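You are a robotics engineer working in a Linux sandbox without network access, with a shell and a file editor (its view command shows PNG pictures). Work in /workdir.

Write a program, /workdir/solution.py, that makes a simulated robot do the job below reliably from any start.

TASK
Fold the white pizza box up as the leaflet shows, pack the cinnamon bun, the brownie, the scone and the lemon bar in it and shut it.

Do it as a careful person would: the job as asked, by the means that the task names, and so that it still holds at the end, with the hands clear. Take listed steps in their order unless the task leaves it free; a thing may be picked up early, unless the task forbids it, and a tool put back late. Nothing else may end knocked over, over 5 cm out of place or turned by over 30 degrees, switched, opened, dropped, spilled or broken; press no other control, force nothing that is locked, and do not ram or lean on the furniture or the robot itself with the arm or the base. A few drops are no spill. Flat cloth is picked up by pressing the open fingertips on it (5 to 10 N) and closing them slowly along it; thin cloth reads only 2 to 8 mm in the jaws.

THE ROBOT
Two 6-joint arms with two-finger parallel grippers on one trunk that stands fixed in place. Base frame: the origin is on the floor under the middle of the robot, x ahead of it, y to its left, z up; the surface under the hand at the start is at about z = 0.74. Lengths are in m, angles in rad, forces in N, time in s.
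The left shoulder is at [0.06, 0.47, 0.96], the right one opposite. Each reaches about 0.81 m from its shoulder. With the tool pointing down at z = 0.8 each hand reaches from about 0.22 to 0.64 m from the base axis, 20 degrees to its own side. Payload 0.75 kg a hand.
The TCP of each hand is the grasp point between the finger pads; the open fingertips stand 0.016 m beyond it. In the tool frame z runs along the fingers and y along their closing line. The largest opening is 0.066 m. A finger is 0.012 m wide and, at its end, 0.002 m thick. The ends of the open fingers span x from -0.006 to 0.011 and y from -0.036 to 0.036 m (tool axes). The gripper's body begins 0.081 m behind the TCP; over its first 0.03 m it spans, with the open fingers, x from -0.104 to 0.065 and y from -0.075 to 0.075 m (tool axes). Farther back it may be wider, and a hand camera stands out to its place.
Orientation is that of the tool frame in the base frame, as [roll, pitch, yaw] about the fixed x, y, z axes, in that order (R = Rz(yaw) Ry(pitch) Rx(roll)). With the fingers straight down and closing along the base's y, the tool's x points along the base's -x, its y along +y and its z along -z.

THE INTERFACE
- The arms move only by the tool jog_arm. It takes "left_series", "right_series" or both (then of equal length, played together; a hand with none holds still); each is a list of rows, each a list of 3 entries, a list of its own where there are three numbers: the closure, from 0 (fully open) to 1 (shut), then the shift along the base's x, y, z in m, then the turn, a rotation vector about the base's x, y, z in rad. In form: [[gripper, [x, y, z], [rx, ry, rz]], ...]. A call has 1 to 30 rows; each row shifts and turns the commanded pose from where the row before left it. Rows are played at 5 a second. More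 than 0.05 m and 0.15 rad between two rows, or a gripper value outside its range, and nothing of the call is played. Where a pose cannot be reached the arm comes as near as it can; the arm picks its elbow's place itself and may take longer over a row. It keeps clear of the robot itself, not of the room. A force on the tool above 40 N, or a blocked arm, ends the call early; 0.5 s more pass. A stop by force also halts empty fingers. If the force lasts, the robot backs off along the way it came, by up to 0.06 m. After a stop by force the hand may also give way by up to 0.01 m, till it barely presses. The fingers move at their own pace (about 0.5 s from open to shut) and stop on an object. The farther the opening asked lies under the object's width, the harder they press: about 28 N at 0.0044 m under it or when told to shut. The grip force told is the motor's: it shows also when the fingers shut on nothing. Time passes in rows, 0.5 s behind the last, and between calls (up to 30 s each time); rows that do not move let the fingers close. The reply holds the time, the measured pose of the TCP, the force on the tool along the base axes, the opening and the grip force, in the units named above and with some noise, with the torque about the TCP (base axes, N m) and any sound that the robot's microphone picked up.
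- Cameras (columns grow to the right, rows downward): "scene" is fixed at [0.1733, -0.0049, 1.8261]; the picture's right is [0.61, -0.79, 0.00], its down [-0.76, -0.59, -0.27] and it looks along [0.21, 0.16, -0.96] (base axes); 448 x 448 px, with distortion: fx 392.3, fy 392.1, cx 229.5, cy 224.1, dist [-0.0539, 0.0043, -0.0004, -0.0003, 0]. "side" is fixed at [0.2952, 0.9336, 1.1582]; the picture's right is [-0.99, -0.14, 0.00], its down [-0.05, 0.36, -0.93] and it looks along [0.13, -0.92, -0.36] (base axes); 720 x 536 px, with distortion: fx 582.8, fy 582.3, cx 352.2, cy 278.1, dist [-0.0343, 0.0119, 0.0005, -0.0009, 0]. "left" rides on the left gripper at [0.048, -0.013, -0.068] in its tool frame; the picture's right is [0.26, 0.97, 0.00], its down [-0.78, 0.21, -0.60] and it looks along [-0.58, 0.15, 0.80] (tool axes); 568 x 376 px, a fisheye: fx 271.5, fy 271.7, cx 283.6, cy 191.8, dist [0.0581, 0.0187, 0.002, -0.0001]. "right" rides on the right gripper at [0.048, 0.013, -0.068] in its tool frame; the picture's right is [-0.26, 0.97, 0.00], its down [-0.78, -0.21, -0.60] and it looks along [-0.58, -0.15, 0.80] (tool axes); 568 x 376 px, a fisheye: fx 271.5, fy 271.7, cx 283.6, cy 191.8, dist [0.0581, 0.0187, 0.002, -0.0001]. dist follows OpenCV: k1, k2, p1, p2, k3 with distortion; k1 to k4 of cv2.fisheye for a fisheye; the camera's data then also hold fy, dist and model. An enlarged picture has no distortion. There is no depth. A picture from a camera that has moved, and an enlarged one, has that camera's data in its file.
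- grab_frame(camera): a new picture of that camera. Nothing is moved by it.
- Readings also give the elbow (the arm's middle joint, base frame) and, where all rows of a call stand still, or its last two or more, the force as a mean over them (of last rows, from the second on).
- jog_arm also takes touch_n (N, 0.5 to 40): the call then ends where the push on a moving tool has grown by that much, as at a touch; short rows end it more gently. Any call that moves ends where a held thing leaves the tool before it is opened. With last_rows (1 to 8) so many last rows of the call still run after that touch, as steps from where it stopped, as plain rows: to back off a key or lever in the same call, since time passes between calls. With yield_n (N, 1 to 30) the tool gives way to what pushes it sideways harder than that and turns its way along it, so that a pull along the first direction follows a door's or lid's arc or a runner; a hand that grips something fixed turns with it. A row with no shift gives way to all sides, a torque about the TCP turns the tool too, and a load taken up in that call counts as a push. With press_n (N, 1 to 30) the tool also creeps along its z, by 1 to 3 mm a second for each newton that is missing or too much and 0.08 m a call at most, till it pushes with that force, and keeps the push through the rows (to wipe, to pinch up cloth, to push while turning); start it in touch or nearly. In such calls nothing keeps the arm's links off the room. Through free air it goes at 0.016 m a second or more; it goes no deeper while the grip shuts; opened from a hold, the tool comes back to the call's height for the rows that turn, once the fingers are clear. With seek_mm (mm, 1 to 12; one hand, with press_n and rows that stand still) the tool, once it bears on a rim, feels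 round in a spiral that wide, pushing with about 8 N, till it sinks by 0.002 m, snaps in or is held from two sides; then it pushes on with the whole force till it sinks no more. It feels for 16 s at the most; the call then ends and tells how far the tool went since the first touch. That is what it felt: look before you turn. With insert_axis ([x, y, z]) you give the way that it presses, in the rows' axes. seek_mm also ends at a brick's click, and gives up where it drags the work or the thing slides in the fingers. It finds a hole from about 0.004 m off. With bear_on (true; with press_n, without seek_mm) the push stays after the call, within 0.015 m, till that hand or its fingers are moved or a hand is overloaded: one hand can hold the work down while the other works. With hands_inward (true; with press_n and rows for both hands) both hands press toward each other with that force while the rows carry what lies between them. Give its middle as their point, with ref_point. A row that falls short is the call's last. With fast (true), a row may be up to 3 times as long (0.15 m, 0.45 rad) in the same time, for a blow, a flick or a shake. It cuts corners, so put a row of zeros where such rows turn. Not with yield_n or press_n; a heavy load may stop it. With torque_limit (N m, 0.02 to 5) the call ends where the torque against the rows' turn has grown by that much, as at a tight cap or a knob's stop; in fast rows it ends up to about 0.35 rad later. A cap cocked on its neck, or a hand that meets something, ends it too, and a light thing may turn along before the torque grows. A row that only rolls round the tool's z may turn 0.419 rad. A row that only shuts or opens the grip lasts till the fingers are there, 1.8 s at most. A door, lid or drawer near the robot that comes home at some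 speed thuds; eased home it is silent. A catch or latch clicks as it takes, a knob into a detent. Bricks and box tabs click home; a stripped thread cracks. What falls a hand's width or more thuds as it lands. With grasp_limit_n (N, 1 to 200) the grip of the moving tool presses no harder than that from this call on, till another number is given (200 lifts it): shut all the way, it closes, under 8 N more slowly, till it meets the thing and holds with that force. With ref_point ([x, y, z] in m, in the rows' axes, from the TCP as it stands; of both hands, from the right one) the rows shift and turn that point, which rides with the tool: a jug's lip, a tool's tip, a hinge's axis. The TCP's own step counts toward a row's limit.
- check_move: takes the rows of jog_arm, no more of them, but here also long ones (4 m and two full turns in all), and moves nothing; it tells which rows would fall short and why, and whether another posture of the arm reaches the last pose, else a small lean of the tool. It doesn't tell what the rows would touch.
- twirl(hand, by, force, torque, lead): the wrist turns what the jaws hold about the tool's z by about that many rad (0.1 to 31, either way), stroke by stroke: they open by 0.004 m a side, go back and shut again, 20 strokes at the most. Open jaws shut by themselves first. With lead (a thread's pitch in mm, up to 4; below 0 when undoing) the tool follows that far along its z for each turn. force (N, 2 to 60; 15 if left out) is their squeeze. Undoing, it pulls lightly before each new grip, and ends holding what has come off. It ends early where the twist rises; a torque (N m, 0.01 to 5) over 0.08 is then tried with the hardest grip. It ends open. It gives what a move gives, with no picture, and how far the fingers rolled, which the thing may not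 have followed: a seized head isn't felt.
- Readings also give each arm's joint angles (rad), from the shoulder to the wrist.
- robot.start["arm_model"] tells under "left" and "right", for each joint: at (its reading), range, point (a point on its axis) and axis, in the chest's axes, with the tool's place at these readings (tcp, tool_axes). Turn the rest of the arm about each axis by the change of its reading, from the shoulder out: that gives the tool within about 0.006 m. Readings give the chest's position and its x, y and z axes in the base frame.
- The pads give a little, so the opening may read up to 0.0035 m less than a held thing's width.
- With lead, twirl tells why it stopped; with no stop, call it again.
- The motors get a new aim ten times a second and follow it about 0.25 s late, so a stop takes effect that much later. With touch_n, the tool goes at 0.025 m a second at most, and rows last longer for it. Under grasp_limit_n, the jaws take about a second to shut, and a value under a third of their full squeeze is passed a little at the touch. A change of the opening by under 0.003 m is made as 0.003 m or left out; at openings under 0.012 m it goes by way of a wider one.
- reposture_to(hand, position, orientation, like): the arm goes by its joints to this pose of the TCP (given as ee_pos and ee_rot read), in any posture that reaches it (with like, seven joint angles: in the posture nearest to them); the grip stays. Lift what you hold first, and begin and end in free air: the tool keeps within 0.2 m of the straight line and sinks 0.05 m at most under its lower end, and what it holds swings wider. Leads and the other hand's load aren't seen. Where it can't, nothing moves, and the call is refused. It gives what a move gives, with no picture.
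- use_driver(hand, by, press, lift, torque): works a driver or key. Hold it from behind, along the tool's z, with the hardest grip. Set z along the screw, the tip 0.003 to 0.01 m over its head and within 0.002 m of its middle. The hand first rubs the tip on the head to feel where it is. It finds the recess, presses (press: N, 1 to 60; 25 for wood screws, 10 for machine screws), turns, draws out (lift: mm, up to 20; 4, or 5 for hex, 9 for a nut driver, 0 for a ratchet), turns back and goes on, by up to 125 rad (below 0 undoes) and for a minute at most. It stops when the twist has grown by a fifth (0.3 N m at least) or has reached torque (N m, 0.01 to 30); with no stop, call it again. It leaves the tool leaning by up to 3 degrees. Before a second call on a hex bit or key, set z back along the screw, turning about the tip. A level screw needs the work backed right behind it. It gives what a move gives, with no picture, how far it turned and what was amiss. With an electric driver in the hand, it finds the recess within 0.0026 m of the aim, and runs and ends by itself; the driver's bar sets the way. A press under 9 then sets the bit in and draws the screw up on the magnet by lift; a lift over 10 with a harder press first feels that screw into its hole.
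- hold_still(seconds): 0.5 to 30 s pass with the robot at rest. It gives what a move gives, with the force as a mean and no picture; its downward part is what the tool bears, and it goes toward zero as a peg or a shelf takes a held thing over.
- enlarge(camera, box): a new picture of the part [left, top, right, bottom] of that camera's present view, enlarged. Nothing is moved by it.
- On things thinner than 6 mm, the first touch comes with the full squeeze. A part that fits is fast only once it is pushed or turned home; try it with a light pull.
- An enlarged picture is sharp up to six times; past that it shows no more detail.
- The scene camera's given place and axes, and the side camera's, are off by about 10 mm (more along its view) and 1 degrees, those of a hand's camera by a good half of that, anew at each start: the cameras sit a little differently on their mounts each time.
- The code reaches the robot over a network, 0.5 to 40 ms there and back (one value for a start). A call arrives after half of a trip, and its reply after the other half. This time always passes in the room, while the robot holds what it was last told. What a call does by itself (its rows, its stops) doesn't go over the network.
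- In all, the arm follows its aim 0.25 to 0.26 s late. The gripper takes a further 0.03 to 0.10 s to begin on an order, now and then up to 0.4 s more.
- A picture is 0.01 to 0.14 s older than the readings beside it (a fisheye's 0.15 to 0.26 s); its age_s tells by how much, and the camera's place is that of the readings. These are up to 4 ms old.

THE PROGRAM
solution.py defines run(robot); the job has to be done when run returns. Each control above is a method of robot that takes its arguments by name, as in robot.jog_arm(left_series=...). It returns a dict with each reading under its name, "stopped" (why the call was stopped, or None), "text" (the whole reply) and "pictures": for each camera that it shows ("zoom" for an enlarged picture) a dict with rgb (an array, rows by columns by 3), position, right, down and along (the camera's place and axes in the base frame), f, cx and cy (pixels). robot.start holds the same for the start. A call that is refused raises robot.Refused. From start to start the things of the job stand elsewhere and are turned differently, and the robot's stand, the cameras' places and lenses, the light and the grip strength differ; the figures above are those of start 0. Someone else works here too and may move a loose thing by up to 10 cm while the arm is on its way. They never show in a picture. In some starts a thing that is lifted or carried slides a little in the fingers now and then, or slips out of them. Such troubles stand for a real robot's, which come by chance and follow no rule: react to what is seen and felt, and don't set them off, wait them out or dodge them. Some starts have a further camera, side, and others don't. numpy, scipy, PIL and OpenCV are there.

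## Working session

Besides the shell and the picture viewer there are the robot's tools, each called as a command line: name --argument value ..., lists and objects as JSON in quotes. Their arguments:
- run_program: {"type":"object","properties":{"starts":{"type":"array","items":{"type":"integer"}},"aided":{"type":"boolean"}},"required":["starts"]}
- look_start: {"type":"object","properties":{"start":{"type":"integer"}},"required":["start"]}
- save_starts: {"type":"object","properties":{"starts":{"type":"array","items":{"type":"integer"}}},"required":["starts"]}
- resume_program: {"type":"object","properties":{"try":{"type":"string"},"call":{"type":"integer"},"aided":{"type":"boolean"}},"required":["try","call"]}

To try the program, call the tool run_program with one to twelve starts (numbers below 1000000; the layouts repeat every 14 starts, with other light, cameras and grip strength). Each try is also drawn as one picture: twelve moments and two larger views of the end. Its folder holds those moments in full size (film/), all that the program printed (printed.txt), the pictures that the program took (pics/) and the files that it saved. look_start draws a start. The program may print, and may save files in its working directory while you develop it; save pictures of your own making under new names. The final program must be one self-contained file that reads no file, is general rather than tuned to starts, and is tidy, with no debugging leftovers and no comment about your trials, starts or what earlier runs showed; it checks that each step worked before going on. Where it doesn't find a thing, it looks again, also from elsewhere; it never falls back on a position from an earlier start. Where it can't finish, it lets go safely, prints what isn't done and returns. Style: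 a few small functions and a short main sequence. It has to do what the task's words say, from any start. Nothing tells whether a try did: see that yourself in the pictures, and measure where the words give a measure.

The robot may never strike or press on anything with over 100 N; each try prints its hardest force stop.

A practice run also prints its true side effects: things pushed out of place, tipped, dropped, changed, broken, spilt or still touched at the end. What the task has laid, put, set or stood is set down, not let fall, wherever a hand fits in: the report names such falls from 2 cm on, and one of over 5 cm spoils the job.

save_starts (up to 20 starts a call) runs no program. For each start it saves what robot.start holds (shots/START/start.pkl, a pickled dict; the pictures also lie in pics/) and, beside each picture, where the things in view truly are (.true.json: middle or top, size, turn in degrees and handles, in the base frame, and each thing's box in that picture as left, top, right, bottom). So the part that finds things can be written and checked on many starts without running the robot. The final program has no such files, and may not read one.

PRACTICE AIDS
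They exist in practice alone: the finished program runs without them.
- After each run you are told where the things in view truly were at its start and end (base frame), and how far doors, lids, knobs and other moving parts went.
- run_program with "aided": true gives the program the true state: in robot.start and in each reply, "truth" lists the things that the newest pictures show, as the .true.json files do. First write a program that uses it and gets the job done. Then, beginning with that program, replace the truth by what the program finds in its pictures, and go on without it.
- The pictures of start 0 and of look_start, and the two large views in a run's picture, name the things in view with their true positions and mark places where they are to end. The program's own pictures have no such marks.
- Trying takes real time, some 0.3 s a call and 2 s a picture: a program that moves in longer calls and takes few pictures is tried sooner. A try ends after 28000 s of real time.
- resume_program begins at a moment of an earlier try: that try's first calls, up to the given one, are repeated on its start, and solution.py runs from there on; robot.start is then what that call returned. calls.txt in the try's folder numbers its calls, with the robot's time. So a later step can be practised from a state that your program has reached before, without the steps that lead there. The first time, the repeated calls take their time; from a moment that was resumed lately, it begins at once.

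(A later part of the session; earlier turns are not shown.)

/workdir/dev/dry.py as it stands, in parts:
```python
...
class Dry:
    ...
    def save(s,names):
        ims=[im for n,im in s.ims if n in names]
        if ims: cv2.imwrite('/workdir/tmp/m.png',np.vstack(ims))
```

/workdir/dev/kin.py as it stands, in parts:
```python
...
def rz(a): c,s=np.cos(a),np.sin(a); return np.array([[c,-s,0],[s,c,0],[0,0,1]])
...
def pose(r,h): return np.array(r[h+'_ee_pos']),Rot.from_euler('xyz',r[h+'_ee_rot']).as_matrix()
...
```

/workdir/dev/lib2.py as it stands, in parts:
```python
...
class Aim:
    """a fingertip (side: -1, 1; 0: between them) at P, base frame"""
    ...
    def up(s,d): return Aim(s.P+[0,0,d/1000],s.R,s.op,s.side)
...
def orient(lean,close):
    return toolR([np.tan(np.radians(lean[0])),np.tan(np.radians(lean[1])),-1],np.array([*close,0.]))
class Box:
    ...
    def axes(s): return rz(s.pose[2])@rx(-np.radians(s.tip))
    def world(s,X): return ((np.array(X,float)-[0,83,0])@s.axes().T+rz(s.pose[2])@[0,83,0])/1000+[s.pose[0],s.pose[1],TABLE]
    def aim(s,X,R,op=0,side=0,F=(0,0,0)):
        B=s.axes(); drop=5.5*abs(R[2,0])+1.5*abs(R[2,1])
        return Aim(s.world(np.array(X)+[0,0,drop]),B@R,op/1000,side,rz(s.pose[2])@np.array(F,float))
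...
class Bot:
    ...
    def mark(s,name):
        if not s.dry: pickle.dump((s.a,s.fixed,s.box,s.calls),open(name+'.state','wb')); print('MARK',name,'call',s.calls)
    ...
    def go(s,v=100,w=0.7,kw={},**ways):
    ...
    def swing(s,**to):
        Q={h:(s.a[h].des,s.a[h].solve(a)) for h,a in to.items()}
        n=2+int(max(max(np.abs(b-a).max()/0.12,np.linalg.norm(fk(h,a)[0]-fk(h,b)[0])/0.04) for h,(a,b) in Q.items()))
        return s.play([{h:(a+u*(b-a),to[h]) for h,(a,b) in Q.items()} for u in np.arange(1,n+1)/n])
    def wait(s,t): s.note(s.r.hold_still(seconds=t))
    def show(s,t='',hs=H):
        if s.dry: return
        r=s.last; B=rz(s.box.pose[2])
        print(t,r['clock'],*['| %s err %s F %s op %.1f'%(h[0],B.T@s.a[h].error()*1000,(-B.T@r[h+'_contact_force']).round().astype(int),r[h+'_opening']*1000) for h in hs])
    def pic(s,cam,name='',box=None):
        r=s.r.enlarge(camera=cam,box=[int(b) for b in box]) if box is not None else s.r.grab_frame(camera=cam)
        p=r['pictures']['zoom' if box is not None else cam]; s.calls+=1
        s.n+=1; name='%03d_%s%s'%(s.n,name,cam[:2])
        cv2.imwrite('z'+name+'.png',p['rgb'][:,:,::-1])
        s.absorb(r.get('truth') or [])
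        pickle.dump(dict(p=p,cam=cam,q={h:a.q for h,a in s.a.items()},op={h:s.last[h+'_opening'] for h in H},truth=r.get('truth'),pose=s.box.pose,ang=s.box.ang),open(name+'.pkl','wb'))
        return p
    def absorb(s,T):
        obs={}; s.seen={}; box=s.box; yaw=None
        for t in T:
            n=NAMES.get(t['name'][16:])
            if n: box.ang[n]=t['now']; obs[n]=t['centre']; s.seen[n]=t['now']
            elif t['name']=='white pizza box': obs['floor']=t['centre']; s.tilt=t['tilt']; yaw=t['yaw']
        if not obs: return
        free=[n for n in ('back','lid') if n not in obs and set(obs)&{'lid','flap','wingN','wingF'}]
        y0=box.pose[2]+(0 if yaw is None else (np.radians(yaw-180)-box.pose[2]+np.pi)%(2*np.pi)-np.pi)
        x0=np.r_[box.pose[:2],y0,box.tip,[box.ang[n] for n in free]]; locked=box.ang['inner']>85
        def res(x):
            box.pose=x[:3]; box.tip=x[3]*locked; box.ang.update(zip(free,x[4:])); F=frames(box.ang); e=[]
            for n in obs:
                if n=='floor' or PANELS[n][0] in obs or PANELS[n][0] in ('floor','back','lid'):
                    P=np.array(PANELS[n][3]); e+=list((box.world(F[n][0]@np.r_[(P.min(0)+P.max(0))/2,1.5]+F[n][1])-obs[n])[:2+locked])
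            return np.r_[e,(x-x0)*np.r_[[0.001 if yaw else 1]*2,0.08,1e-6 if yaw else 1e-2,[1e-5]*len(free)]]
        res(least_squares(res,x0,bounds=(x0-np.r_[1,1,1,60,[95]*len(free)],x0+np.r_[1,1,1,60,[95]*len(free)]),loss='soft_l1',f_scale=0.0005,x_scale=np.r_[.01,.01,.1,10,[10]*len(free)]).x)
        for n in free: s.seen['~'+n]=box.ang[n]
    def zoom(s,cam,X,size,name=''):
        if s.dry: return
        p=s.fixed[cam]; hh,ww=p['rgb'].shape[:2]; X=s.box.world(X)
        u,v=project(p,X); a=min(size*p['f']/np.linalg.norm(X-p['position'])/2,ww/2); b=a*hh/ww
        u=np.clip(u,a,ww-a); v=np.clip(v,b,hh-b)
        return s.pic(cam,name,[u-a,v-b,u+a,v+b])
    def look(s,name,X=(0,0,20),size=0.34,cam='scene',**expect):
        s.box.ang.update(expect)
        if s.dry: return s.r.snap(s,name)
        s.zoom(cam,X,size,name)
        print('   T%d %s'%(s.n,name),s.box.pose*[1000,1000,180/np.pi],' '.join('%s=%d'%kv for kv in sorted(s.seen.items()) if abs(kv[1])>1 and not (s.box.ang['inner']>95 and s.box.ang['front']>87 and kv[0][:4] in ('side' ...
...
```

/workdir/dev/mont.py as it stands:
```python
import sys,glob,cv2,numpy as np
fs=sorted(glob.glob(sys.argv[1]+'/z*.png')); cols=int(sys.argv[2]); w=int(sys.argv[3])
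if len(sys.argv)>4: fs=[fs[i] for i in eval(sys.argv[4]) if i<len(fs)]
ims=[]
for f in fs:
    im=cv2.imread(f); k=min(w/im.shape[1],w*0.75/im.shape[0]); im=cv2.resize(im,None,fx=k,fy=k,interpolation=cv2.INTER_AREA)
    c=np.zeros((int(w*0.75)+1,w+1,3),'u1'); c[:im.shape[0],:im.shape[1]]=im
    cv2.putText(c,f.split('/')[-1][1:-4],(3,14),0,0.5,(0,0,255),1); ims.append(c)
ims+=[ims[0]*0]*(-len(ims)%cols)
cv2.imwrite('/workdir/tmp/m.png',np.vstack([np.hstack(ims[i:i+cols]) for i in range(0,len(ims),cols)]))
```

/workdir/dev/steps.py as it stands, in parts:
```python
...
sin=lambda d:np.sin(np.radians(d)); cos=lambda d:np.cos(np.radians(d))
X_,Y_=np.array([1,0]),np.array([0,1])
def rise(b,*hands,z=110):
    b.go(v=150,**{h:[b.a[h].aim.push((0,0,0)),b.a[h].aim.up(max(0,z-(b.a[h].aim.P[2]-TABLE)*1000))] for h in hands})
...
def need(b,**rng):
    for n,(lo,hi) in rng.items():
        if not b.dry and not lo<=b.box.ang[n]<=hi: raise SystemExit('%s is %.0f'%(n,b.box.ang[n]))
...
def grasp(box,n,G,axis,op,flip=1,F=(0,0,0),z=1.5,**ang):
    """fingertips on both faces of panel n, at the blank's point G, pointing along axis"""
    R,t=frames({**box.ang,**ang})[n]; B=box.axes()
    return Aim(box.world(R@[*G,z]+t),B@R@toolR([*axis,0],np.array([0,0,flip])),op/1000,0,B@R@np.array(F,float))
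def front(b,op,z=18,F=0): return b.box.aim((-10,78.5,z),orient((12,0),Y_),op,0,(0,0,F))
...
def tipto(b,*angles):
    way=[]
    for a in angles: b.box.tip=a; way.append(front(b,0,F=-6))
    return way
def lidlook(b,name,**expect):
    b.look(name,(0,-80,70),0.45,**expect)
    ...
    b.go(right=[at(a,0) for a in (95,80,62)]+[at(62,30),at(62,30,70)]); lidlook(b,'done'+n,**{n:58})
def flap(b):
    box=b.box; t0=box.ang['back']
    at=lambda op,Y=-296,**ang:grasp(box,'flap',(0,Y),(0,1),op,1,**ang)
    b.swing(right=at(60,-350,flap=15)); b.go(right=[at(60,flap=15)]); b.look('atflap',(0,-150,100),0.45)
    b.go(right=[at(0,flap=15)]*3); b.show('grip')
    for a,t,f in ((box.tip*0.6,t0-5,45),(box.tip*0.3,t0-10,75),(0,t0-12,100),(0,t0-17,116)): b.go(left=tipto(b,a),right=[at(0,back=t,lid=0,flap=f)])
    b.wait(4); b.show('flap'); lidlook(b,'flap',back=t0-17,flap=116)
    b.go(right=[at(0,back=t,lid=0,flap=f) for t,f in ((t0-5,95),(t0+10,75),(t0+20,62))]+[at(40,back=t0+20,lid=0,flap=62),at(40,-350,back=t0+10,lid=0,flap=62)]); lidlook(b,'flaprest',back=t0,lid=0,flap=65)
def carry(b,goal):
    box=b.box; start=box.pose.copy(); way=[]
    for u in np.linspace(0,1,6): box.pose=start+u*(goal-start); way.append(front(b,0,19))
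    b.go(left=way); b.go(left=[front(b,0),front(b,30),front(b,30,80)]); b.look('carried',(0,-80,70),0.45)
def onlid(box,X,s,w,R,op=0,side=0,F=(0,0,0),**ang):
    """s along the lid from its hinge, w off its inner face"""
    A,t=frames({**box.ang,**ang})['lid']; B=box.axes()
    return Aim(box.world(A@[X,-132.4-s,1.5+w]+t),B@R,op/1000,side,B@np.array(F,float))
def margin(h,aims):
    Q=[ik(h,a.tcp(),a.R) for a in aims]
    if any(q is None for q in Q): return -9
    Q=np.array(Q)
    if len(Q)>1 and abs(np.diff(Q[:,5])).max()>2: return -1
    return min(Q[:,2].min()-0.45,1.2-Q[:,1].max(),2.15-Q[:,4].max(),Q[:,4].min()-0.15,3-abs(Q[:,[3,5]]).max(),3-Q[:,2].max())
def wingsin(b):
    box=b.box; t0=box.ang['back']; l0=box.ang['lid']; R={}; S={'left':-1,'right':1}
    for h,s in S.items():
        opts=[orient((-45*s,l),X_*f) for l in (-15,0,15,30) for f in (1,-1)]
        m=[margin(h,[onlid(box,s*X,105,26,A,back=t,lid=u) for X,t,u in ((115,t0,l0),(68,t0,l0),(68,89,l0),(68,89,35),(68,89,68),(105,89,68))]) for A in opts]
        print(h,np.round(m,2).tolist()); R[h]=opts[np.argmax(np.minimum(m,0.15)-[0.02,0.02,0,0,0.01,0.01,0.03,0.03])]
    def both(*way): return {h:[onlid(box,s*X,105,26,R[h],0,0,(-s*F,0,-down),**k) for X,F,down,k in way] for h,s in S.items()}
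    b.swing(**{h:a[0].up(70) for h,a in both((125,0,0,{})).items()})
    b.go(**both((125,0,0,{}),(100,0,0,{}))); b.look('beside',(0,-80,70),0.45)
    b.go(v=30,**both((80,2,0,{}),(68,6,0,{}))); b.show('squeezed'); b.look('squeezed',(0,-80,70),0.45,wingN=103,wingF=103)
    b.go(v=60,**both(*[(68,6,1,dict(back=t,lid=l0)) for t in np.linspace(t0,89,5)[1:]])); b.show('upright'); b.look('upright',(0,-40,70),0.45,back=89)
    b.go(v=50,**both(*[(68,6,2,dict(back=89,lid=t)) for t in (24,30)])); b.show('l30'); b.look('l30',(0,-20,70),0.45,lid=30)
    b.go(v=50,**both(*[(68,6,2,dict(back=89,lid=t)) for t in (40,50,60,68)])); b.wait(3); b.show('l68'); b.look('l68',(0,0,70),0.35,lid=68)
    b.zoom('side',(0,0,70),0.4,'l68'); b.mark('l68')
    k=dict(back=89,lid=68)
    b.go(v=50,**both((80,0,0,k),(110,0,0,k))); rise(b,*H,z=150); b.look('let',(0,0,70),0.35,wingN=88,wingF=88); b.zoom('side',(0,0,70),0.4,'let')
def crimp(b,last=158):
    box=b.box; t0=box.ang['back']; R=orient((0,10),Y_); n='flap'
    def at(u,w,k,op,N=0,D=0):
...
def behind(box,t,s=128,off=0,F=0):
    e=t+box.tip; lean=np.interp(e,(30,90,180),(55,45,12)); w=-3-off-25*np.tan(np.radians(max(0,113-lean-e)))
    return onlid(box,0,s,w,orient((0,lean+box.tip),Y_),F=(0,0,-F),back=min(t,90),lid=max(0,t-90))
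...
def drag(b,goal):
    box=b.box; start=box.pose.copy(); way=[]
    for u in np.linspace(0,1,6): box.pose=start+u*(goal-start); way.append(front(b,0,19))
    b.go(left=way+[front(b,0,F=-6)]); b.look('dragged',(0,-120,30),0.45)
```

```bash
cd /workdir; cat tmp/d3.py; cat tmp/p.sh; grep -n "T[0-9]\|MARK" runs/043_start1/printed.txt | cut -c1-150
python3 - <<'E'
import re
s=open('dev/lib2.py').read()
s=s.replace("obs={}; s.seen={}; box=s.box; yaw=None\n","obs={}; s.seen={}; box=s.box; yaw=None; s.things={**getattr(s,'things',{}),**{t['name']:t for t in T}}\n")
open('dev/lib2.py','w').write(s)
open('dev/steps.py','a').write('''
def flap(b):
    box=b.box; t0=box.ang['back']
    at=lambda op,Y=-296,**ang:grasp(box,'flap',(0,Y),(0,1),op,1,**ang)
    b.swing(right=at(60,-350,flap=15)); b.go(right=[at(60,flap=15)]); b.look('atflap',(0,-150,100),0.45)
    b.go(right=[at(0,flap=15)]*3,kw=dict(grasp_limit_n=200)); b.show('grip')
    for a,t,f in ((box.tip*0.6,t0*.8,40),(box.tip*0.3,t0*.6,65),(0,t0*.3,85),(0,-1,100)): b.go(left=tipto(b,a),right=[at(0,back=t,lid=0,flap=f)])
    b.wait(3); b.show('flap'); lidlook(b,'flap',back=0,flap=100)
    k=dict(back=0,lid=0)
    b.go(right=[at(0,flap=85,**k),at(50,flap=85,**k),at(50,flap=85,**k).up(70)]); lidlook(b,'flaprest',back=0,lid=0,flap=58)
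def flatten(b,n,last=156):
    box=b.box; o,d,side={'wingN':((-72.2,-212),(-1,0),1),'wingF':((72.2,-212),(1,0),-1)}[n]; o,d=np.array(o),np.array(d)
    def at(u,z,lean,op,k=0,N=0,D=0): return box.aim((*(o+u*d),z),orient(lean*d,d*side),op,k*side,(*(-N*d),-D))
    held=lambda t:at(26*cos(t),1.5+26*sin(t),t-90,0)
    arc=lambda t,lean,op,N,D:at(26*cos(t)+1.5*sin(t),1.5+26*sin(t)-1.5*cos(t),lean,op,1,N,D)
    b.swing(right=at(12,85,0,60)); b.go(right=[at(12,24,0,60)]); b.look('by'+n,(0,-200,50),0.35)
    b.go(right=[at(4,26,0,25)]+[held(90)]*4,kw=dict(grasp_limit_n=200)); b.show('held'); b.look('held'+n,(0,-200,50),0.35,**{n:90})
    b.go(right=[held(t) for t in (103,116,130)]); b.show('twist'); b.look('tw'+n,(0,-200,50),0.35,**{n:125})
    b.go(v=30,w=0.4,right=[arc(131,38,10,2,5),arc(133,25,20,2,6),arc(136,10,28,2,7)]); b.show('open'); b.look('op'+n,(0,-200,50),0.35,**{n:135})
    b.go(v=30,right=[arc(148,4,30,2,7),arc(last,0,30,2,8)]); b.wait(4); b.show('crimp'); b.look('crimp'+n,(0,-200,50),0.35,back=0,**{n:last})
    b.go(v=60,right=[arc(135,0,32,0,0),arc(105,0,35,0,0),at(15,32,0,45,1),at(18,85,0,45,1)]); b.look('square'+n,(0,-200,50),0.35,back=0,**{n:90})
def standlid(b,goal):
    box=b.box
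    b.go(right=[b.R.aim.up(40)]); b.swing(right=behind(box,0,250,-110)); b.go(left=tipto(b,6,12),right=[behind(box,0,235,-20)]); b.go(right=[behind(box,0,215,8),behind(box,0,128,8)]); lidlook(b,'behind')
    for a,t in ((8,10),(4,20),(0,30)): b.go(left=tipto(b,a),right=[behind(box,t)])
    b.go(v=120,right=[behind(box,t) for t in (45,60,75,90,100,112)]); b.wait(3)
    b.go(v=120,right=[behind(box,t) for t in (90,75,60,45)]+[behind(box,45,128,35),behind(box,45,200,35)])
    box.ang.update(back=40,lid=6); drag(b,goal)
    b.go(left=[front(b,30),front(b,30,80)]); lidlook(b,'stands',back=42,lid=8)
FOOD={'cinnamon bun':(54,(-27,-42),None),'lemon bar':(38,(35,-42),180),'brownie':(48,(-30,25),90),'scone':(49,(30,25),None)}
def pack(b,name):
    box=b.box; w,spot,period=FOOD[name]
    if not b.dry: b.pic('scene','food')
    t=b.things[name]; P=np.array([*t['centre'][:2],0.76]); yaw=box.pose[2]
    if period: yaw+=np.radians((t['yaw']+90-np.degrees(yaw)+period/2)%period-period/2)
    R=orient((0,-15),X_)
    pick=lambda z,op:Aim(P+[0,0,z/1000],rz(yaw)@R,op/1000)
    put=lambda z,op:box.aim((*spot,13+z),R,op)
    b.swing(left=pick(70,66)); b.go(left=[pick(20,66),pick(0,66)]); b.show('at',['left'])
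    b.go(left=[pick(0,0)]*8,kw=dict(grasp_limit_n=4)); b.show('grip',['left']); w=w if b.dry else b.last['left_opening']*1000
    b.go(left=[pick(62,0),put(72,0),put(20,0)],v=150); b.go(v=40,left=[put(-1,0)]); b.show('put',['left']); b.look('put')
    b.go(left=[put(-1,w+7)]*3+[put(72,w+7)]); b.show('let',['left']); b.look('packed')
    if not b.dry: print(name,box.axes().T@(np.array(b.things[name]['centre'])-box.world([0,0,0]))*1000,b.things[name]['tilt'])
def shut(b):
    box=b.box; at=lambda t,F=0,s=55:behind(box,t,s,F=F); t0=box.ang['back']+0.7*box.ang['lid']
    rim=lambda Y,z,lean,F=(0,0):box.aim((0,Y,z),orient((0,-lean),-X_),50,0,(0,*F))
    b.swing(left=rim(76,90,42),right=behind(box,t0,200,35))
    b.go(left=[rim(76,56,42),rim(76,52,42,(0,-9))],right=[behind(box,t0,128,25)]); b.show('rim'); b.look('rim',(0,0,70),0.45)
    b.go(v=120,right=[at(t,0,128) for t in np.linspace(t0,85,4)]+[at(95,0,100),at(103,1,70),at(110,1),at(120,2)]); b.show('l30'); lidlook(b,'l30',back=90,lid=30); b.mark('l30')
    b.go(v=40,right=[at(t,3) for t in (128,136,146)]); b.show('l56'); b.look('l56',(0,0,70),0.35,lid=56); b.zoom('side',(0,0,70),0.35,'l56'); b.mark('l56')
    b.go(left=[rim(76,58,42),rim(112,58,35),rim(112,58,14)]); b.go(v=40,right=[at(152,4),at(158,4)]); b.show('l68'); b.look('l68',(0,0,70),0.35,lid=68); b.zoom('side',(0,0,70),0.35,'l68'); b.mark('l68')
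    tuck(b)
def tuck(b):
    box=b.box; at=lambda t,F=0,s=55:behind(box,t,s,F=F)
    rim=lambda Y,z,lean,F=(0,0):box.aim((0,Y,z),orient((0,-lean),-X_),50,0,(0,*F))
    b.go(v=30,left=[rim(95,57,14,(-1,0)),rim(85,56,17,(-3,0)),rim(75,55,20,(-5,0))],right=[at(158,4),at(158,5),at(158,6)]); b.show('in'); b.look('in',(0,0,70),0.35,flap=97); b.zoom('side',(0,0,70),0.35,'in')
    b.go(v=20,right=[at(165,7),at(172,8)]); b.show('l82'); b.look('l82',(0,0,70),0.35,lid=82); b.zoom('side',(0,0,70),0.35,'l82'); b.mark('l82')
    b.go(v=60,left=[rim(100,58,20),rim(100,105,20)]); b.look('out',(0,0,70),0.35)
    b.go(v=60,left=[rim(58,100,20),rim(58,70,20,(0,-2)),rim(58,53,20,(0,-10))],right=[at(172,6),at(172,5),at(178,3)]); b.wait(4); b.show('home'); b.look('home',(0,0,70),0.35,lid=90)
    rise(b,'right',z=150); b.wait(3); b.look('one',(0,0,70),0.35); rise(b,'left',z=150); b.look('shut',(0,0,70),0.35); b.wait(20); b.look('shut',(0,0,70),0.35); b.zoom('side',(0,0,70),0.35,'shut')
''')
E
cat > tmp/d4.py <<'E'
import sys; sys.path.append('/workdir/dev')
from steps import *
from dry import Dry
d=Dry(); b=Bot(d,'/workdir/runs/043_start1/wingN.state')
b.things={t['name']:t for t in pickle.load(open('/workdir/runs/051_start1/016_l90sc.pkl','rb'))['truth']}
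flap(b); drag(b,np.array([.405,-.07,-0.035])); flatten(b,'wingF'); flatten(b,'wingN'); standlid(b,np.array([.39,.02,0]))
for n in FOOD: pack(b,n)
shut(b)
d.save(sys.argv[1:])
E
python3 tmp/d4.py l56 l68 in l82 2>&1 | cut -c1-230
```

```text
import sys; sys.path.append('/workdir/dev')
from dry import *
from steps import *
r=Dry(); b=Bot(r,'/workdir/runs/050_start1/wN.state')
for h,a in b.a.items(): r.st[h+'_joint angles']=np.insert(a.des*SG[h],2,0)
try:
    flatten(b,'flap',176); standlid(b); shut(b)
finally: r.save(sys.argv[1:])
#!/bin/bash
# latest run's printout, short
d=$(ls -d /workdir/runs/* | tail -n ${2:-1} | head -n 1); echo $d
grep -v "^   T.* [AB]ear" $d/printed.txt | sed -e 's/  */ /g' | cut -c1-150 | grep -E "${1:-.}"
2:   T1 under [397.3 -73.7 -10.3] ~back=-1 tip 15
4:   T2 lidup [398.8 -72.5  -9.8] flap=1 lid=9 ~back=86 tip 1
5:   T3 lidrest [399.  -72.3  -9.7] flap=1 ~back=37 
6:   T4 tipped [397.6 -70.3 -10.2] flap=1 ~back=36 tip 8
7:MARK lid call 148
8:   T5 atwingF [397.8 -69.6 -10.1] flap=1 ~back=35 tip 8
11:   T6 twwingF [397.7 -69.   -9.8] flap=1 lid=-1 wingF=111 ~back=37 tip 8
12:   T7 donewingF [398.4 -67.9  -9.3] flap=1 lid=-1 wingF=59 ~back=37 tip 7
13:MARK wingF call 157
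14:   T8 atwingN [398.2 -67.5  -9.4] flap=1 lid=-1 ~back=38 tip 8
17:   T9 twwingN [399.1 -66.8  -9.4] flap=1 wingN=109 ~back=36 tip 8
18:   T10 donewingN [399.  -67.1  -9.3] flap=1 wingN=59 ~back=36 tip 8
19:MARK wingN call 167
20:   T11 atflap [398.9 -67.   -9.4] flap=1 wingF=59 ~back=36 tip 8
23:   T12 flap [398.7 -67.2  -9.3] flap=113 wingF=59 wingN=59 ~back=20 
24:   T13 flaprest [398.6 -67.4  -9.3] flap=64 ~back=31 
25:MARK flap call 179
atflap   xmax 504   3s  | l el1.25 p0.86 r-0.8..-0.8 r el2.14 p0.83 r-0.8..0.1 | l:0:f+/earNf,0:f+/front,0:f+/inner,0:f+/rim,0:f-/inner,4:f-/earNf,4:f-/rim,6:f-/front r:
flap     xmax 499   9s  | l el1.10 p0.86 r-0.9..-0.8 r el2.14 p0.67 r0.0..0.8 | l:0:f+/earNf,0:f+/front,0:f+/rim,0:f-/earNf,0:f-/inner,0:f-/rim,2:f+/inner,2:f-/front r:0:f+/flap,0:f-/flap,6:f+/lid,6:f-/lid
flaprest xmax 499  11s  | l el1.10 p1.05 r-0.9..-0.9 r el2.22 p0.48 r0.4..0.6 | l:0:f+/earNf,0:f+/front,0:f+/rim,0:f-/earNf,0:f-/inner,0:f-/rim,2:f+/inner,2:f-/front r:
dragged  xmax 494  12s  | l el1.07 p1.05 r-1.0..-0.9 r el2.23 p0.72 r0.4..0.4 | l:0:f+/earNf,0:f+/front,0:f+/rim,0:f-/earNf,0:f-/inner,0:f-/rim,2:f+/inner,2:f-/front r:
bywingF  xmax 557  16s  | l el1.07 p1.09 r-1.0..-1.0 r el1.58 p0.75 r-1.1..0.3 | l:0:f+/earNf,0:f+/front,0:f+/rim,0:f-/earNf,0:f-/inner,0:f-/rim,2:f+/inner,2:f-/front r:
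heldwingF xmax 545  17s  | l el1.07 p1.09 r-1.0..-1.0 r el1.63 p0.86 r-1.1..-1.1 | l:0:f+/earNf,0:f+/front,0:f+/rim,0:f-/earNf,0:f-/inner,0:f-/rim,2:f+/inner,2:f-/front r:0:f+/wingF,0:f-/wingF
twwingF  xmax 494  19s  | l el1.07 p1.09 r-1.0..-1.0 r el1.78 p0.31 r-1.0..0.9 | l:0:f+/earNf,0:f+/front,0:f+/rim,0:f-/earNf,0:f-/inner,0:f-/rim,2:f+/inner,2:f-/front r:0:f+/wingF,0:f-/wingF
opwingF  xmax 496  20s  | l el1.07 p1.09 r-1.0..-1.0 r el1.94 p0.30 r-0.9..0.8 | l:0:f+/earNf,0:f+/front,0:f+/rim,0:f-/earNf,0:f-/inner,0:f-/rim,2:f+/inner,2:f-/front r:0:f-/wingF
crimpwingF xmax 507  25s  | l el1.07 p1.09 r-1.0..-1.0 r el1.83 p0.67 r-1.1..-1.0 | l:0:f+/earNf,0:f+/front,0:f+/rim,0:f-/earNf,0:f-/inner,0:f-/rim,2:f+/inner,2:f-/front r:0:f-/wingF
squarewingF xmax 541  27s  | l el1.07 p1.09 r-1.0..-1.0 r el1.65 p0.76 r-1.1..-1.1 | l:0:f+/earNf,0:f+/front,0:f+/rim,0:f-/earNf,0:f-/inner,0:f-/rim,2:f+/inner,2:f-/front r:
bywingN  xmax 494  29s  | l el1.07 p1.09 r-1.0..-1.0 r el1.74 p0.58 r-1.1..-0.9 | l:0:f+/earNf,0:f+/front,0:f+/rim,0:f-/earNf,0:f-/inner,0:f-/rim,2:f+/inner,2:f-/front r:
heldwingN xmax 494  30s  | l el1.07 p1.09 r-1.0..-1.0 r el2.19 p0.59 r-0.9..-0.9 | l:0:f+/earNf,0:f+/front,0:f+/rim,0:f-/earNf,0:f-/inner,0:f-/rim,2:f+/inner,2:f-/front r:0:f+/wingN,0:f-/wingN
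twwingN  xmax 516  32s  | l el1.07 p1.09 r-1.0..-1.0 r el1.61 p0.74 r-1.2..-1.0 | l:0:f+/earNf,0:f+/front,0:f+/rim,0:f-/earNf,0:f-/inner,0:f-/rim,2:f+/inner,2:f-/front r:0:f+/wingN,0:f-/wingN,8:rail/wingF
opwingN  xmax 494  33s  | l el1.07 p1.09 r-1.0..-1.0 r el1.63 p0.83 r-1.2..-1.1 | l:0:f+/earNf,0:f+/front,0:f+/rim,0:f-/earNf,0:f-/inner,0:f-/rim,2:f+/inner,2:f-/front r:0:f+/wingN
crimpwingN xmax 494  38s  | l el1.07 p1.09 r-1.0..-1.0 r el2.03 p0.62 r-1.0..-1.0 | l:0:f+/earNf,0:f+/front,0:f+/rim,0:f-/earNf,0:f-/inner,0:f-/rim,2:f+/inner,2:f-/front r:0:f+/wingN
squarewingN xmax 494  40s  | l el1.07 p1.09 r-1.0..-1.0 r el2.08 p0.63 r-1.0..-0.9 | l:0:f+/earNf,0:f+/front,0:f+/rim,0:f-/earNf,0:f-/inner,0:f-/rim,2:f+/inner,2:f-/front r:
behind   xmax 514  45s 29:rail/table | l el1.07 p0.77 r-1.0..-0.9 r el2.05 p0.85 r-1.1..-0.9 | l:0:f+/earNf,0:f+/front,0:f+/rim,0:f-/earNf,0:f-/inner,0:f-/rim,2:f+/inner,2:f-/front r:5:f+/flap,6:f+/lid
dragged  xmax 514  56s  | l el1.07 p0.83 r-1.0..-0.9 r el1.75 p0.78 r-1.1..0.2 | l:0:f+/earNf,0:f+/front,0:f+/rim,0:f-/earNf,0:f-/inner,0:f-/rim,2:f+/inner,2:f-/front r:
stands   xmax 514  58s  | l el1.55 p0.83 r-1.0..-1.0 r el2.14 p1.17 r-0.7..-0.7 | l: r:
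put      xmax 514  69s  | l el1.12 p0.77 r-0.9..1.6 r el2.14 p1.17 r-0.7..-0.7 | l: r:
packed   xmax 514  71s  | l el1.12 p0.94 r0.7..0.8 r el2.14 p1.17 r-0.7..-0.7 | l: r:
put      xmax 514  81s  | l el0.78 p0.67 r0.8..1.7 r el2.14 p1.17 r-0.7..-0.7 | l: r:
packed   xmax 514  83s  | l el0.78 p1.12 r0.8..0.8 r el2.14 p1.17 r-0.7..-0.7 | l: r:
put      xmax 514  92s  | l el0.89 p0.46 r0.8..1.1 r el2.14 p1.17 r-0.7..-0.7 | l: r:
packed   xmax 514  94s  | l el1.47 p0.79 r0.8..0.9 r el2.14 p1.17 r-0.7..-0.7 | l: r:
put      xmax 514 103s  | l el1.22 p0.57 r0.9..1.9 r el2.14 p1.17 r-0.7..-0.7 | l: r:
packed   xmax 514 104s  | l el1.22 p0.93 r0.9..1.0 r el2.14 p1.17 r-0.7..-0.7 | l: r:
rim      xmax 512 110s  | l el1.25 p0.70 r-1.3..0.8 r el2.13 p0.88 r-0.7..-0.6 | l:0:f+/front,0:f+/rim,0:f-/front,0:f-/rim,1:f+/inner,1:f-/inner,5:f+/earNf,5:f-/earFf r:
l30      xmax 512 112s  | l el1.87 p0.70 r-1.1..-1.1 r el1.61 p0.64 r-0.7..0.3 | l:0:f+/front,0:f+/rim,0:f-/front,0:f-/rim,1:f+/inner,1:f-/inner,5:f+/earNf,5:f-/earFf r:1:f+/lid,2:f-/lid
l56      xmax 512 114s  | l el1.87 p0.70 r-1.1..-1.1 r el1.42 p0.67 r0.3..0.6 | l:0:f+/front,0:f+/rim,0:f-/front,0:f-/rim,1:f+/inner,1:f-/inner,5:f+/earNf,5:f-/earFf r:1:f+/lid,2:f-/lid
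l68      xmax 512 115s  | l el1.71 p0.69 r-2.0..-1.1 r el1.33 p0.77 r0.6..0.7 | l: r:1:f+/lid,2:f-/lid
in       xmax 512 117s  | l el1.65 p0.78 r-2.1..-2.0 r el1.33 p0.84 r0.7..0.7 | l:0:f+/flap,0:f-/flap,1:f+/rim,1:f-/rim,2:f+/front,2:f-/front,3:f+/inner,3:f-/inner r:1:f+/lid,2:f-/lid
l82      xmax 512 118s  | l el1.66 p0.78 r-2.0..-2.0 r el1.22 p0.87 r0.7..0.8 | l:0:f+/flap,0:f-/flap,1:f+/lid,1:f+/rim,1:f-/lid,1:f-/rim,2:f+/front,2:f-/front,3:f+/inner,3:f-/inner r:1:f-/lid,2:f+/lid
out      xmax 512 119s  | l el1.69 p0.77 r-2.0..-1.9 r el1.22 p0.93 r0.8..0.8 | l: r:1:f-/lid,2:f+/lid
home     xmax 512 125s 7:fish/rail | l el1.58 p0.79 r-2.1..-2.0 r el1.18 p0.93 r0.8..0.8 | l:0:f+/lid,0:f-/lid,4:f+/flap,4:f-/flap,7:f+/inner,7:f+/rim,7:f-/inner,7:f-/rim r:3:f+/lid,3:f-/lid
one      xmax 512 129s 15:fish/rail | l el1.61 p0.79 r-2.0..-2.0 r el1.06 p0.97 r0.8..0.9 | l:0:f+/lid,0:f-/lid,4:f+/flap,4:f-/flap,7:f+/inner,7:f+/rim,7:f-/inner,7:f-/rim r:
shut     xmax 512 130s 7:fish/rail | l el1.52 p0.79 r-2.1..-2.0 r el1.06 p1.20 r0.9..0.9 | l: r:
shut     xmax 512 150s 7:fish/rail | | l: r:
```

```bash
cd /workdir; sed -i 's/left=\[rim(58,100,20),rim(58,70,20,(0,-2)),rim(58,53,20,(0,-10))\]/left=[rim(58,100,32),rim(58,70,32,(0,-2)),rim(58,53,32,(0,-10))]/' dev/steps.py
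cat > solution.py <<'E'
import sys; sys.path.append('/workdir/dev')
from steps import *
def run(robot):
    b=Bot(robot,'/workdir/runs/043_start1/wingN.state')
    flap(b); drag(b,np.array([.405,-.07,-0.035])); b.mark('flap'); flatten(b,'wingF'); b.mark('wF'); flatten(b,'wingN'); b.mark('wN')
    need(b,wingN=(85,100),wingF=(85,100))
    standlid(b,np.array([.39,.02,0])); b.mark('stands')
    for n in FOOD: pack(b,n)
    b.mark('packed')
    shut(b)
E
```

```text
(no output)
```

resume_program --try "043_start1" --call 167 --aided true

```text
start 1: the program crashed; ended at 356 s after 42 calls; force stops 0; side effects: bun box front is still touched; bun box inner is still touched; picture: runs/052_start1/film.png
truly, at the start (base frame, m): white pizza box middle [0.39, 0.006, 0.741], turned 180.0 degrees; cinnamon bun middle [0.442, 0.301, 0.762], turned 17.0 degrees; white pizza box inside top [0.39, 0.004, 0.743], turned 180.0 degrees; brownie middle [0.356, 0.277, 0.761], turned 23.0 degrees; scone middle [0.328, 0.365, 0.763], turned 37.0 degrees; lemon bar middle [0.414, 0.39, 0.76], turned 102.0 degrees; white pizza box right side middle [0.287, 0.006, 0.741], turned to -0.0 degrees (shut 90.0, open 0.0); white pizza box right back ear middle [0.287, -0.101, 0.741], turned to 0.0 degrees (shut 90.0, open 0.0); white pizza box right front ear middle [0.288, 0.114, 0.741], turned to -0.0 degrees (shut 90.0, open 0.0); white pizza box back wall middle [0.389, -0.101, 0.741], turned to -0.0 degrees (shut 90.0, open 0.0); white pizza box front wall middle [0.39, 0.113, 0.741], turned to -0.0 degrees (shut 90.0, open 0.0); white pizza box wall top middle [0.39, 0.142, 0.741], turned to -0.0 degrees (shut 90.0, open 0.0); white pizza box right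 lid wing middle [0.298, -0.206, 0.741], turned to 0.0 degrees (shut 90.0, open 0.0); white pizza box left side middle [0.492, 0.006, 0.741], turned to -0.0 degrees (shut 90.0, open 0.0); white pizza box inner wall middle [0.39, 0.171, 0.741], turned to 0.0 degrees (shut 90.0, open 0.0); white pizza box lid middle [0.389, -0.203, 0.741], turned to 0.0 degrees (shut 90.0, open 0.0)
truly, at the end (base frame, m): white pizza box middle [0.414, -0.065, 0.741], turned -176.0 degrees; cinnamon bun middle [0.442, 0.301, 0.762], turned 17.0 degrees; white pizza box inside top [0.414, -0.067, 0.743], turned -176.0 degrees; brownie middle [0.356, 0.277, 0.761], turned 23.0 degrees; scone middle [0.328, 0.365, 0.763], turned 37.0 degrees; lemon bar middle [0.414, 0.39, 0.76], turned 102.0 degrees; white pizza box inner wall middle [0.409, 0.01, 0.768], turned to 98.4 degrees (shut 90.0, open 0.0); white pizza box front wall middle [0.409, 0.017, 0.767], turned to 89.8 degrees (shut 90.0, open 0.0); white pizza box wall top middle [0.409, 0.013, 0.793], turned to 82.1 degrees (shut 90.0, open 0.0); white pizza box right front ear middle [0.362, 0.01, 0.768], turned to 89.6 degrees (shut 90.0, open 0.0); white pizza box left front ear middle [0.457, 0.016, 0.768], turned to 89.6 degrees (shut 90.0, open 0.0); white pizza box right lid wing middle [0.347, -0.279, 0.775], turned to 65.2 degrees (shut 90.0, open 0.0); white pizza box right side middle [0.337, -0.07, 0.767], turned to 88.9 degrees (shut 90.0, open 0.0); white pizza box lid middle [0.427, -0.273, 0.757], turned to -1.1 degrees (shut 90.0, open 0.0); white pizza box left side middle [0.491, -0.06, 0.767], turned to 88.9 degrees (shut 90.0, open 0.0); white pizza box lid flap middle [0.432, -0.359, 0.783], turned to 54.3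 degrees (shut 90.0, open 0.0)
truly, parts that move: white pizza box right side turns from 90 (shut) to 0 (open) degrees: -0 at the start, -0 to 88.9 on the way, 88.9 at the end; white pizza box right back ear turns from 90 (shut) to 0 (open) degrees: 0 at the start, 0 to 87.7 on the way, 87.6 at the end; white pizza box right front ear turns from 90 (shut) to 0 (open) degrees: -0 at the start, -0 to 89.6 on the way, 89.6 at the end; white pizza box back wall turns from 90 (shut) to 0 (open) degrees: -0 at the start, -0 to 3.4 on the way, 0.1 at the end; white pizza box front wall turns from 90 (shut) to 0 (open) degrees: -0 at the start, -0 to 90 on the way, 89.8 at the end; white pizza box wall top turns from 90 (shut) to 0 (open) degrees: -0 at the start, -0 to 82.1 on the way, 82.1 at the end; white pizza box right lid wing turns from 90 (shut) to 0 (open) degrees: 0 at the start, 0 to 128.8 on the way, 65.2 at the end; white pizza box left side turns from 90 (shut) to 0 (open) degrees: -0 at the start, -0 to 88.9 on the way, 88.9 at the end
   T1 atflap [398.9 -67.1  -9.4] flap=1 wingF=59 wingN=59 ~back=35 tip 8
grip 305.9 | l err [-2.7  3.5 -1.8] F [-1  2  0] op 8.3 | r err [-0.5 -0.3  1.2] F [-2 -3  3] op 1.8
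flap 313.8 | l err [-1.8 -0.2 -2.4] F [ 3 -4 -6] op 8.3 | r err [ 2.2 -0.8  3.6] F [ 6  4 -6] op 1.8
   T2 flap [398.1 -67.5  -9.2] flap=98 wingF=59 wingN=59 
   T3 flaprest [397.9 -67.6  -9.5] flap=54 wingF=59 wingN=59 ~back=1 
   T4 dragged [406.6 -67.4  -1.8] flap=54 wingN=59 ~back=2 
MARK flap call 181
   T5 bywingF [406.6 -67.4  -1.9] flap=54 wingF=59 ~back=2 
held 325.8 | l err [-0.3  2.4 -2.4] F [ -1   1 -10] op 8.3 | r err [ 1.5 -2.   3. ] F [-7 -3  1] op 1.8
   T6 heldwingF [406.6 -67.9  -1.8] back=3 flap=54 lid=-2 wingF=89 
twist 327.5 | l err [-0.4  2.3 -2.3] F [ -2   0 -10] op 8.3 | r err [-1.5 -2.8 -0.3] F [-1  0 -2] op 1.8
   T7 twwingF [404.7 -68.2  -3. ] flap=54 wingF=127 
open 329.9 | l err [-1.3  1.5 -2.3] F [  0  -1 -11] op 8.3 | r err [ 0.5 -2.1 -1.4] F [ 0  1 -5] op 26.5
   T8 opwingF [402.5 -68.4  -4. ] flap=54 wingF=128 
crimp 335.5 | l err [-1.2  2.  -2.6] F [ -1   0 -10] op 8.6 | r err [-0.7 -1.  -1.8] F [-1  1 -5] op 29.9
   T9 crimpwingF [401.  -68.6  -4.8] flap=54 wingF=156 
   T10 squarewingF [400.9 -68.6  -4.9] flap=54 wingF=90 ~back=1 
MARK wF call 195
   T11 bywingN [401.  -68.6  -4.7] flap=54 wingN=59 ~back=1 
held 343.3 | l err [-2.3  1.6 -2.6] F [  0   1 -10] op 8.6 | r err [ 0.3 -0.5  1.2] F [ 4  3 -1] op 1.8
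   T12 heldwingN [400.3 -69.   -4.7] back=1 flap=54 lid=-1 wingN=89 
twist 345.2 | l err [-2.6  1.4 -2.7] F [  0  -2 -11] op 8.6 | r err [ 0.8 -0.4  2. ] F [ 5  4 -1] op 1.8
   T13 twwingN [400.4 -69.   -4.6] back=3 flap=54 lid=-3 wingN=128 
open 347.6 | l err [-2.6  1.3 -2.7] F [  0   0 -10] op 8.3 | r err [-2.1 -3.2 -0.6] F [-2 -3  1] op 28.3
   T14 opwingN [404.  -68.3  -2.1] flap=54 wingN=100 
crimp 353.5 | l err [-0.6  2.6 -1.6] F [ -1   3 -11] op 8.6 | r err [-3.8 -3.3 -1.5] F [-1 -2  2] op 28.3
   T15 crimpwingN [410.1 -66.5   1.7] flap=54 wingN=89 
   T16 squarewingN [414.  -65.2   3.6] flap=54 lid=-1 wingN=65 ~back=7 
MARK wN call 209
wingN is 65
```

```bash
cd /workdir; python3 dev/mont.py runs/052_start1 4 420 "[6,7,8,9,12,13,14,15]"
```

```text
(no output)
```

View /workdir/tmp/m.png

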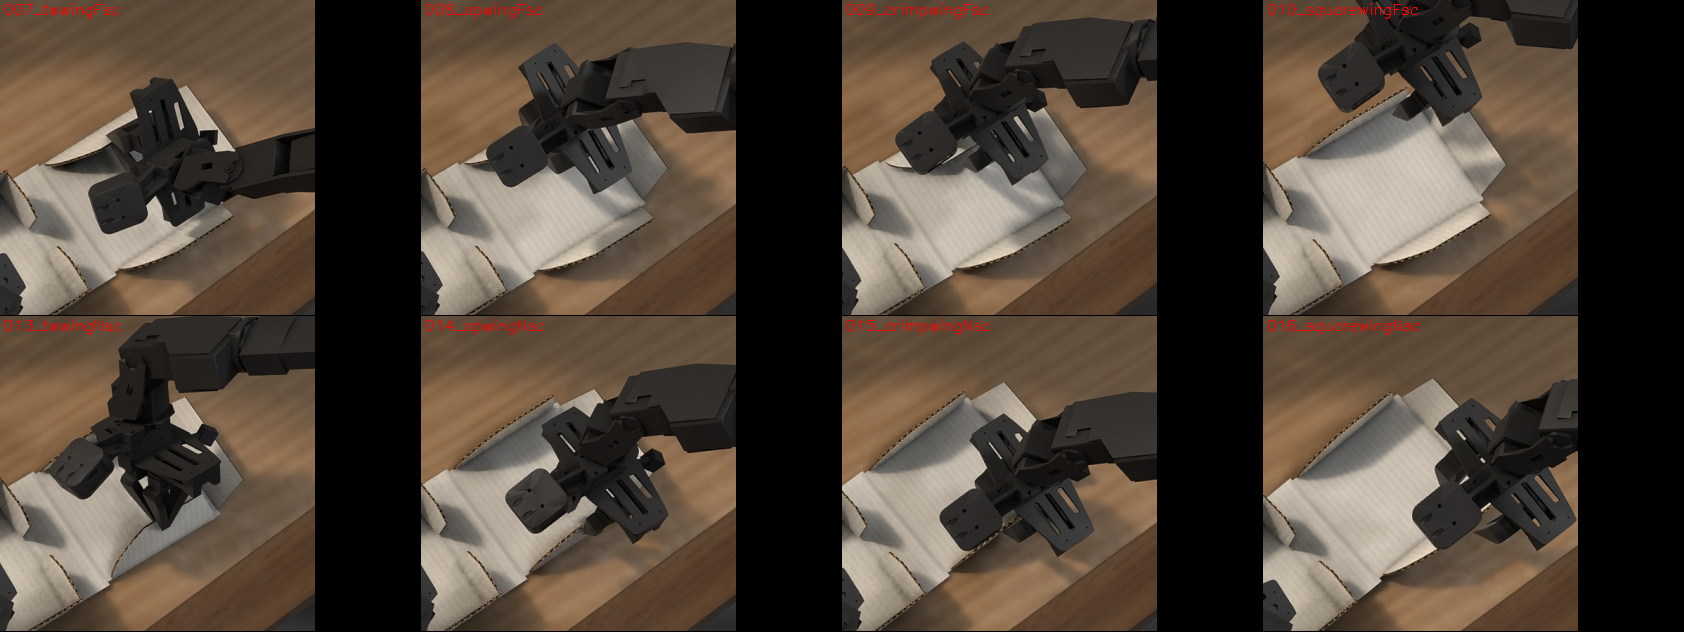

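```bash
cd /workdir; cat >> dev/steps.py <<'E'
def flatten(b,n,last=156):
    box=b.box; o,d,side={'wingN':((-72.2,-212),(-1,0),1),'wingF':((72.2,-212),(1,0),-1)}[n]; o,d=np.array(o),np.array(d); r=28
    def at(u,z,lean,op,k=0,N=0,D=0): return box.aim((*(o+u*d),z),orient(lean*d,d*side),op,k*side,(*(-N*d),-D))
    held=lambda t,*F:at(r*cos(t),1.5+r*sin(t),t-90,0,0,*F)
    arc=lambda t,lean,op,N,D:at(r*cos(t)+1.5*sin(t),1.5+r*sin(t)-1.5*cos(t),lean,op,1,N,D)
    b.swing(right=at(12,85,0,60)); b.go(right=[at(12,26,0,60)]); b.look('by'+n,(0,-200,50),0.35)
    b.go(right=[at(4,28,0,25)]+[held(90)]*4,kw=dict(grasp_limit_n=200)); b.show('held')
    b.go(right=[held(103,0,2),held(116,0,5),held(131,0,8),held(131,3,9)]); b.show('twist'); b.look('tw'+n,(0,-200,50),0.35,**{n:125})
    b.go(v=30,w=0.4,right=[arc(133,36,12,3,9),arc(136,24,18,3,9),arc(140,10,26,3,9)]); b.show('open'); b.look('op'+n,(0,-200,50),0.35,**{n:135})
    b.go(v=30,right=[arc(148,4,30,2,8),arc(last,0,30,2,8)]); b.wait(4); b.show('crimp'); b.look('crimp'+n,(0,-200,50),0.35,back=0,**{n:last})
    b.go(v=60,right=[arc(135,0,32,0,0),arc(105,0,35,0,0),at(15,32,0,45,1),at(18,85,0,45,1)]); b.look('square'+n,(0,-200,50),0.35,back=0,**{n:90})
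E
cat > solution.py <<'E'
import sys; sys.path.append('/workdir/dev')
from steps import *
def run(robot):
    b=Bot(robot,'/workdir/runs/052_start1/flap.state')
    flatten(b,'wingF'); b.mark('wF'); flatten(b,'wingN'); b.mark('wN')
    need(b,wingN=(85,100),wingF=(85,100))
    standlid(b,np.array([.39,.02,0])); b.mark('stands')
    for n in FOOD: pack(b,n)
    b.mark('packed')
    shut(b)
E
```

```text
(no output)
```

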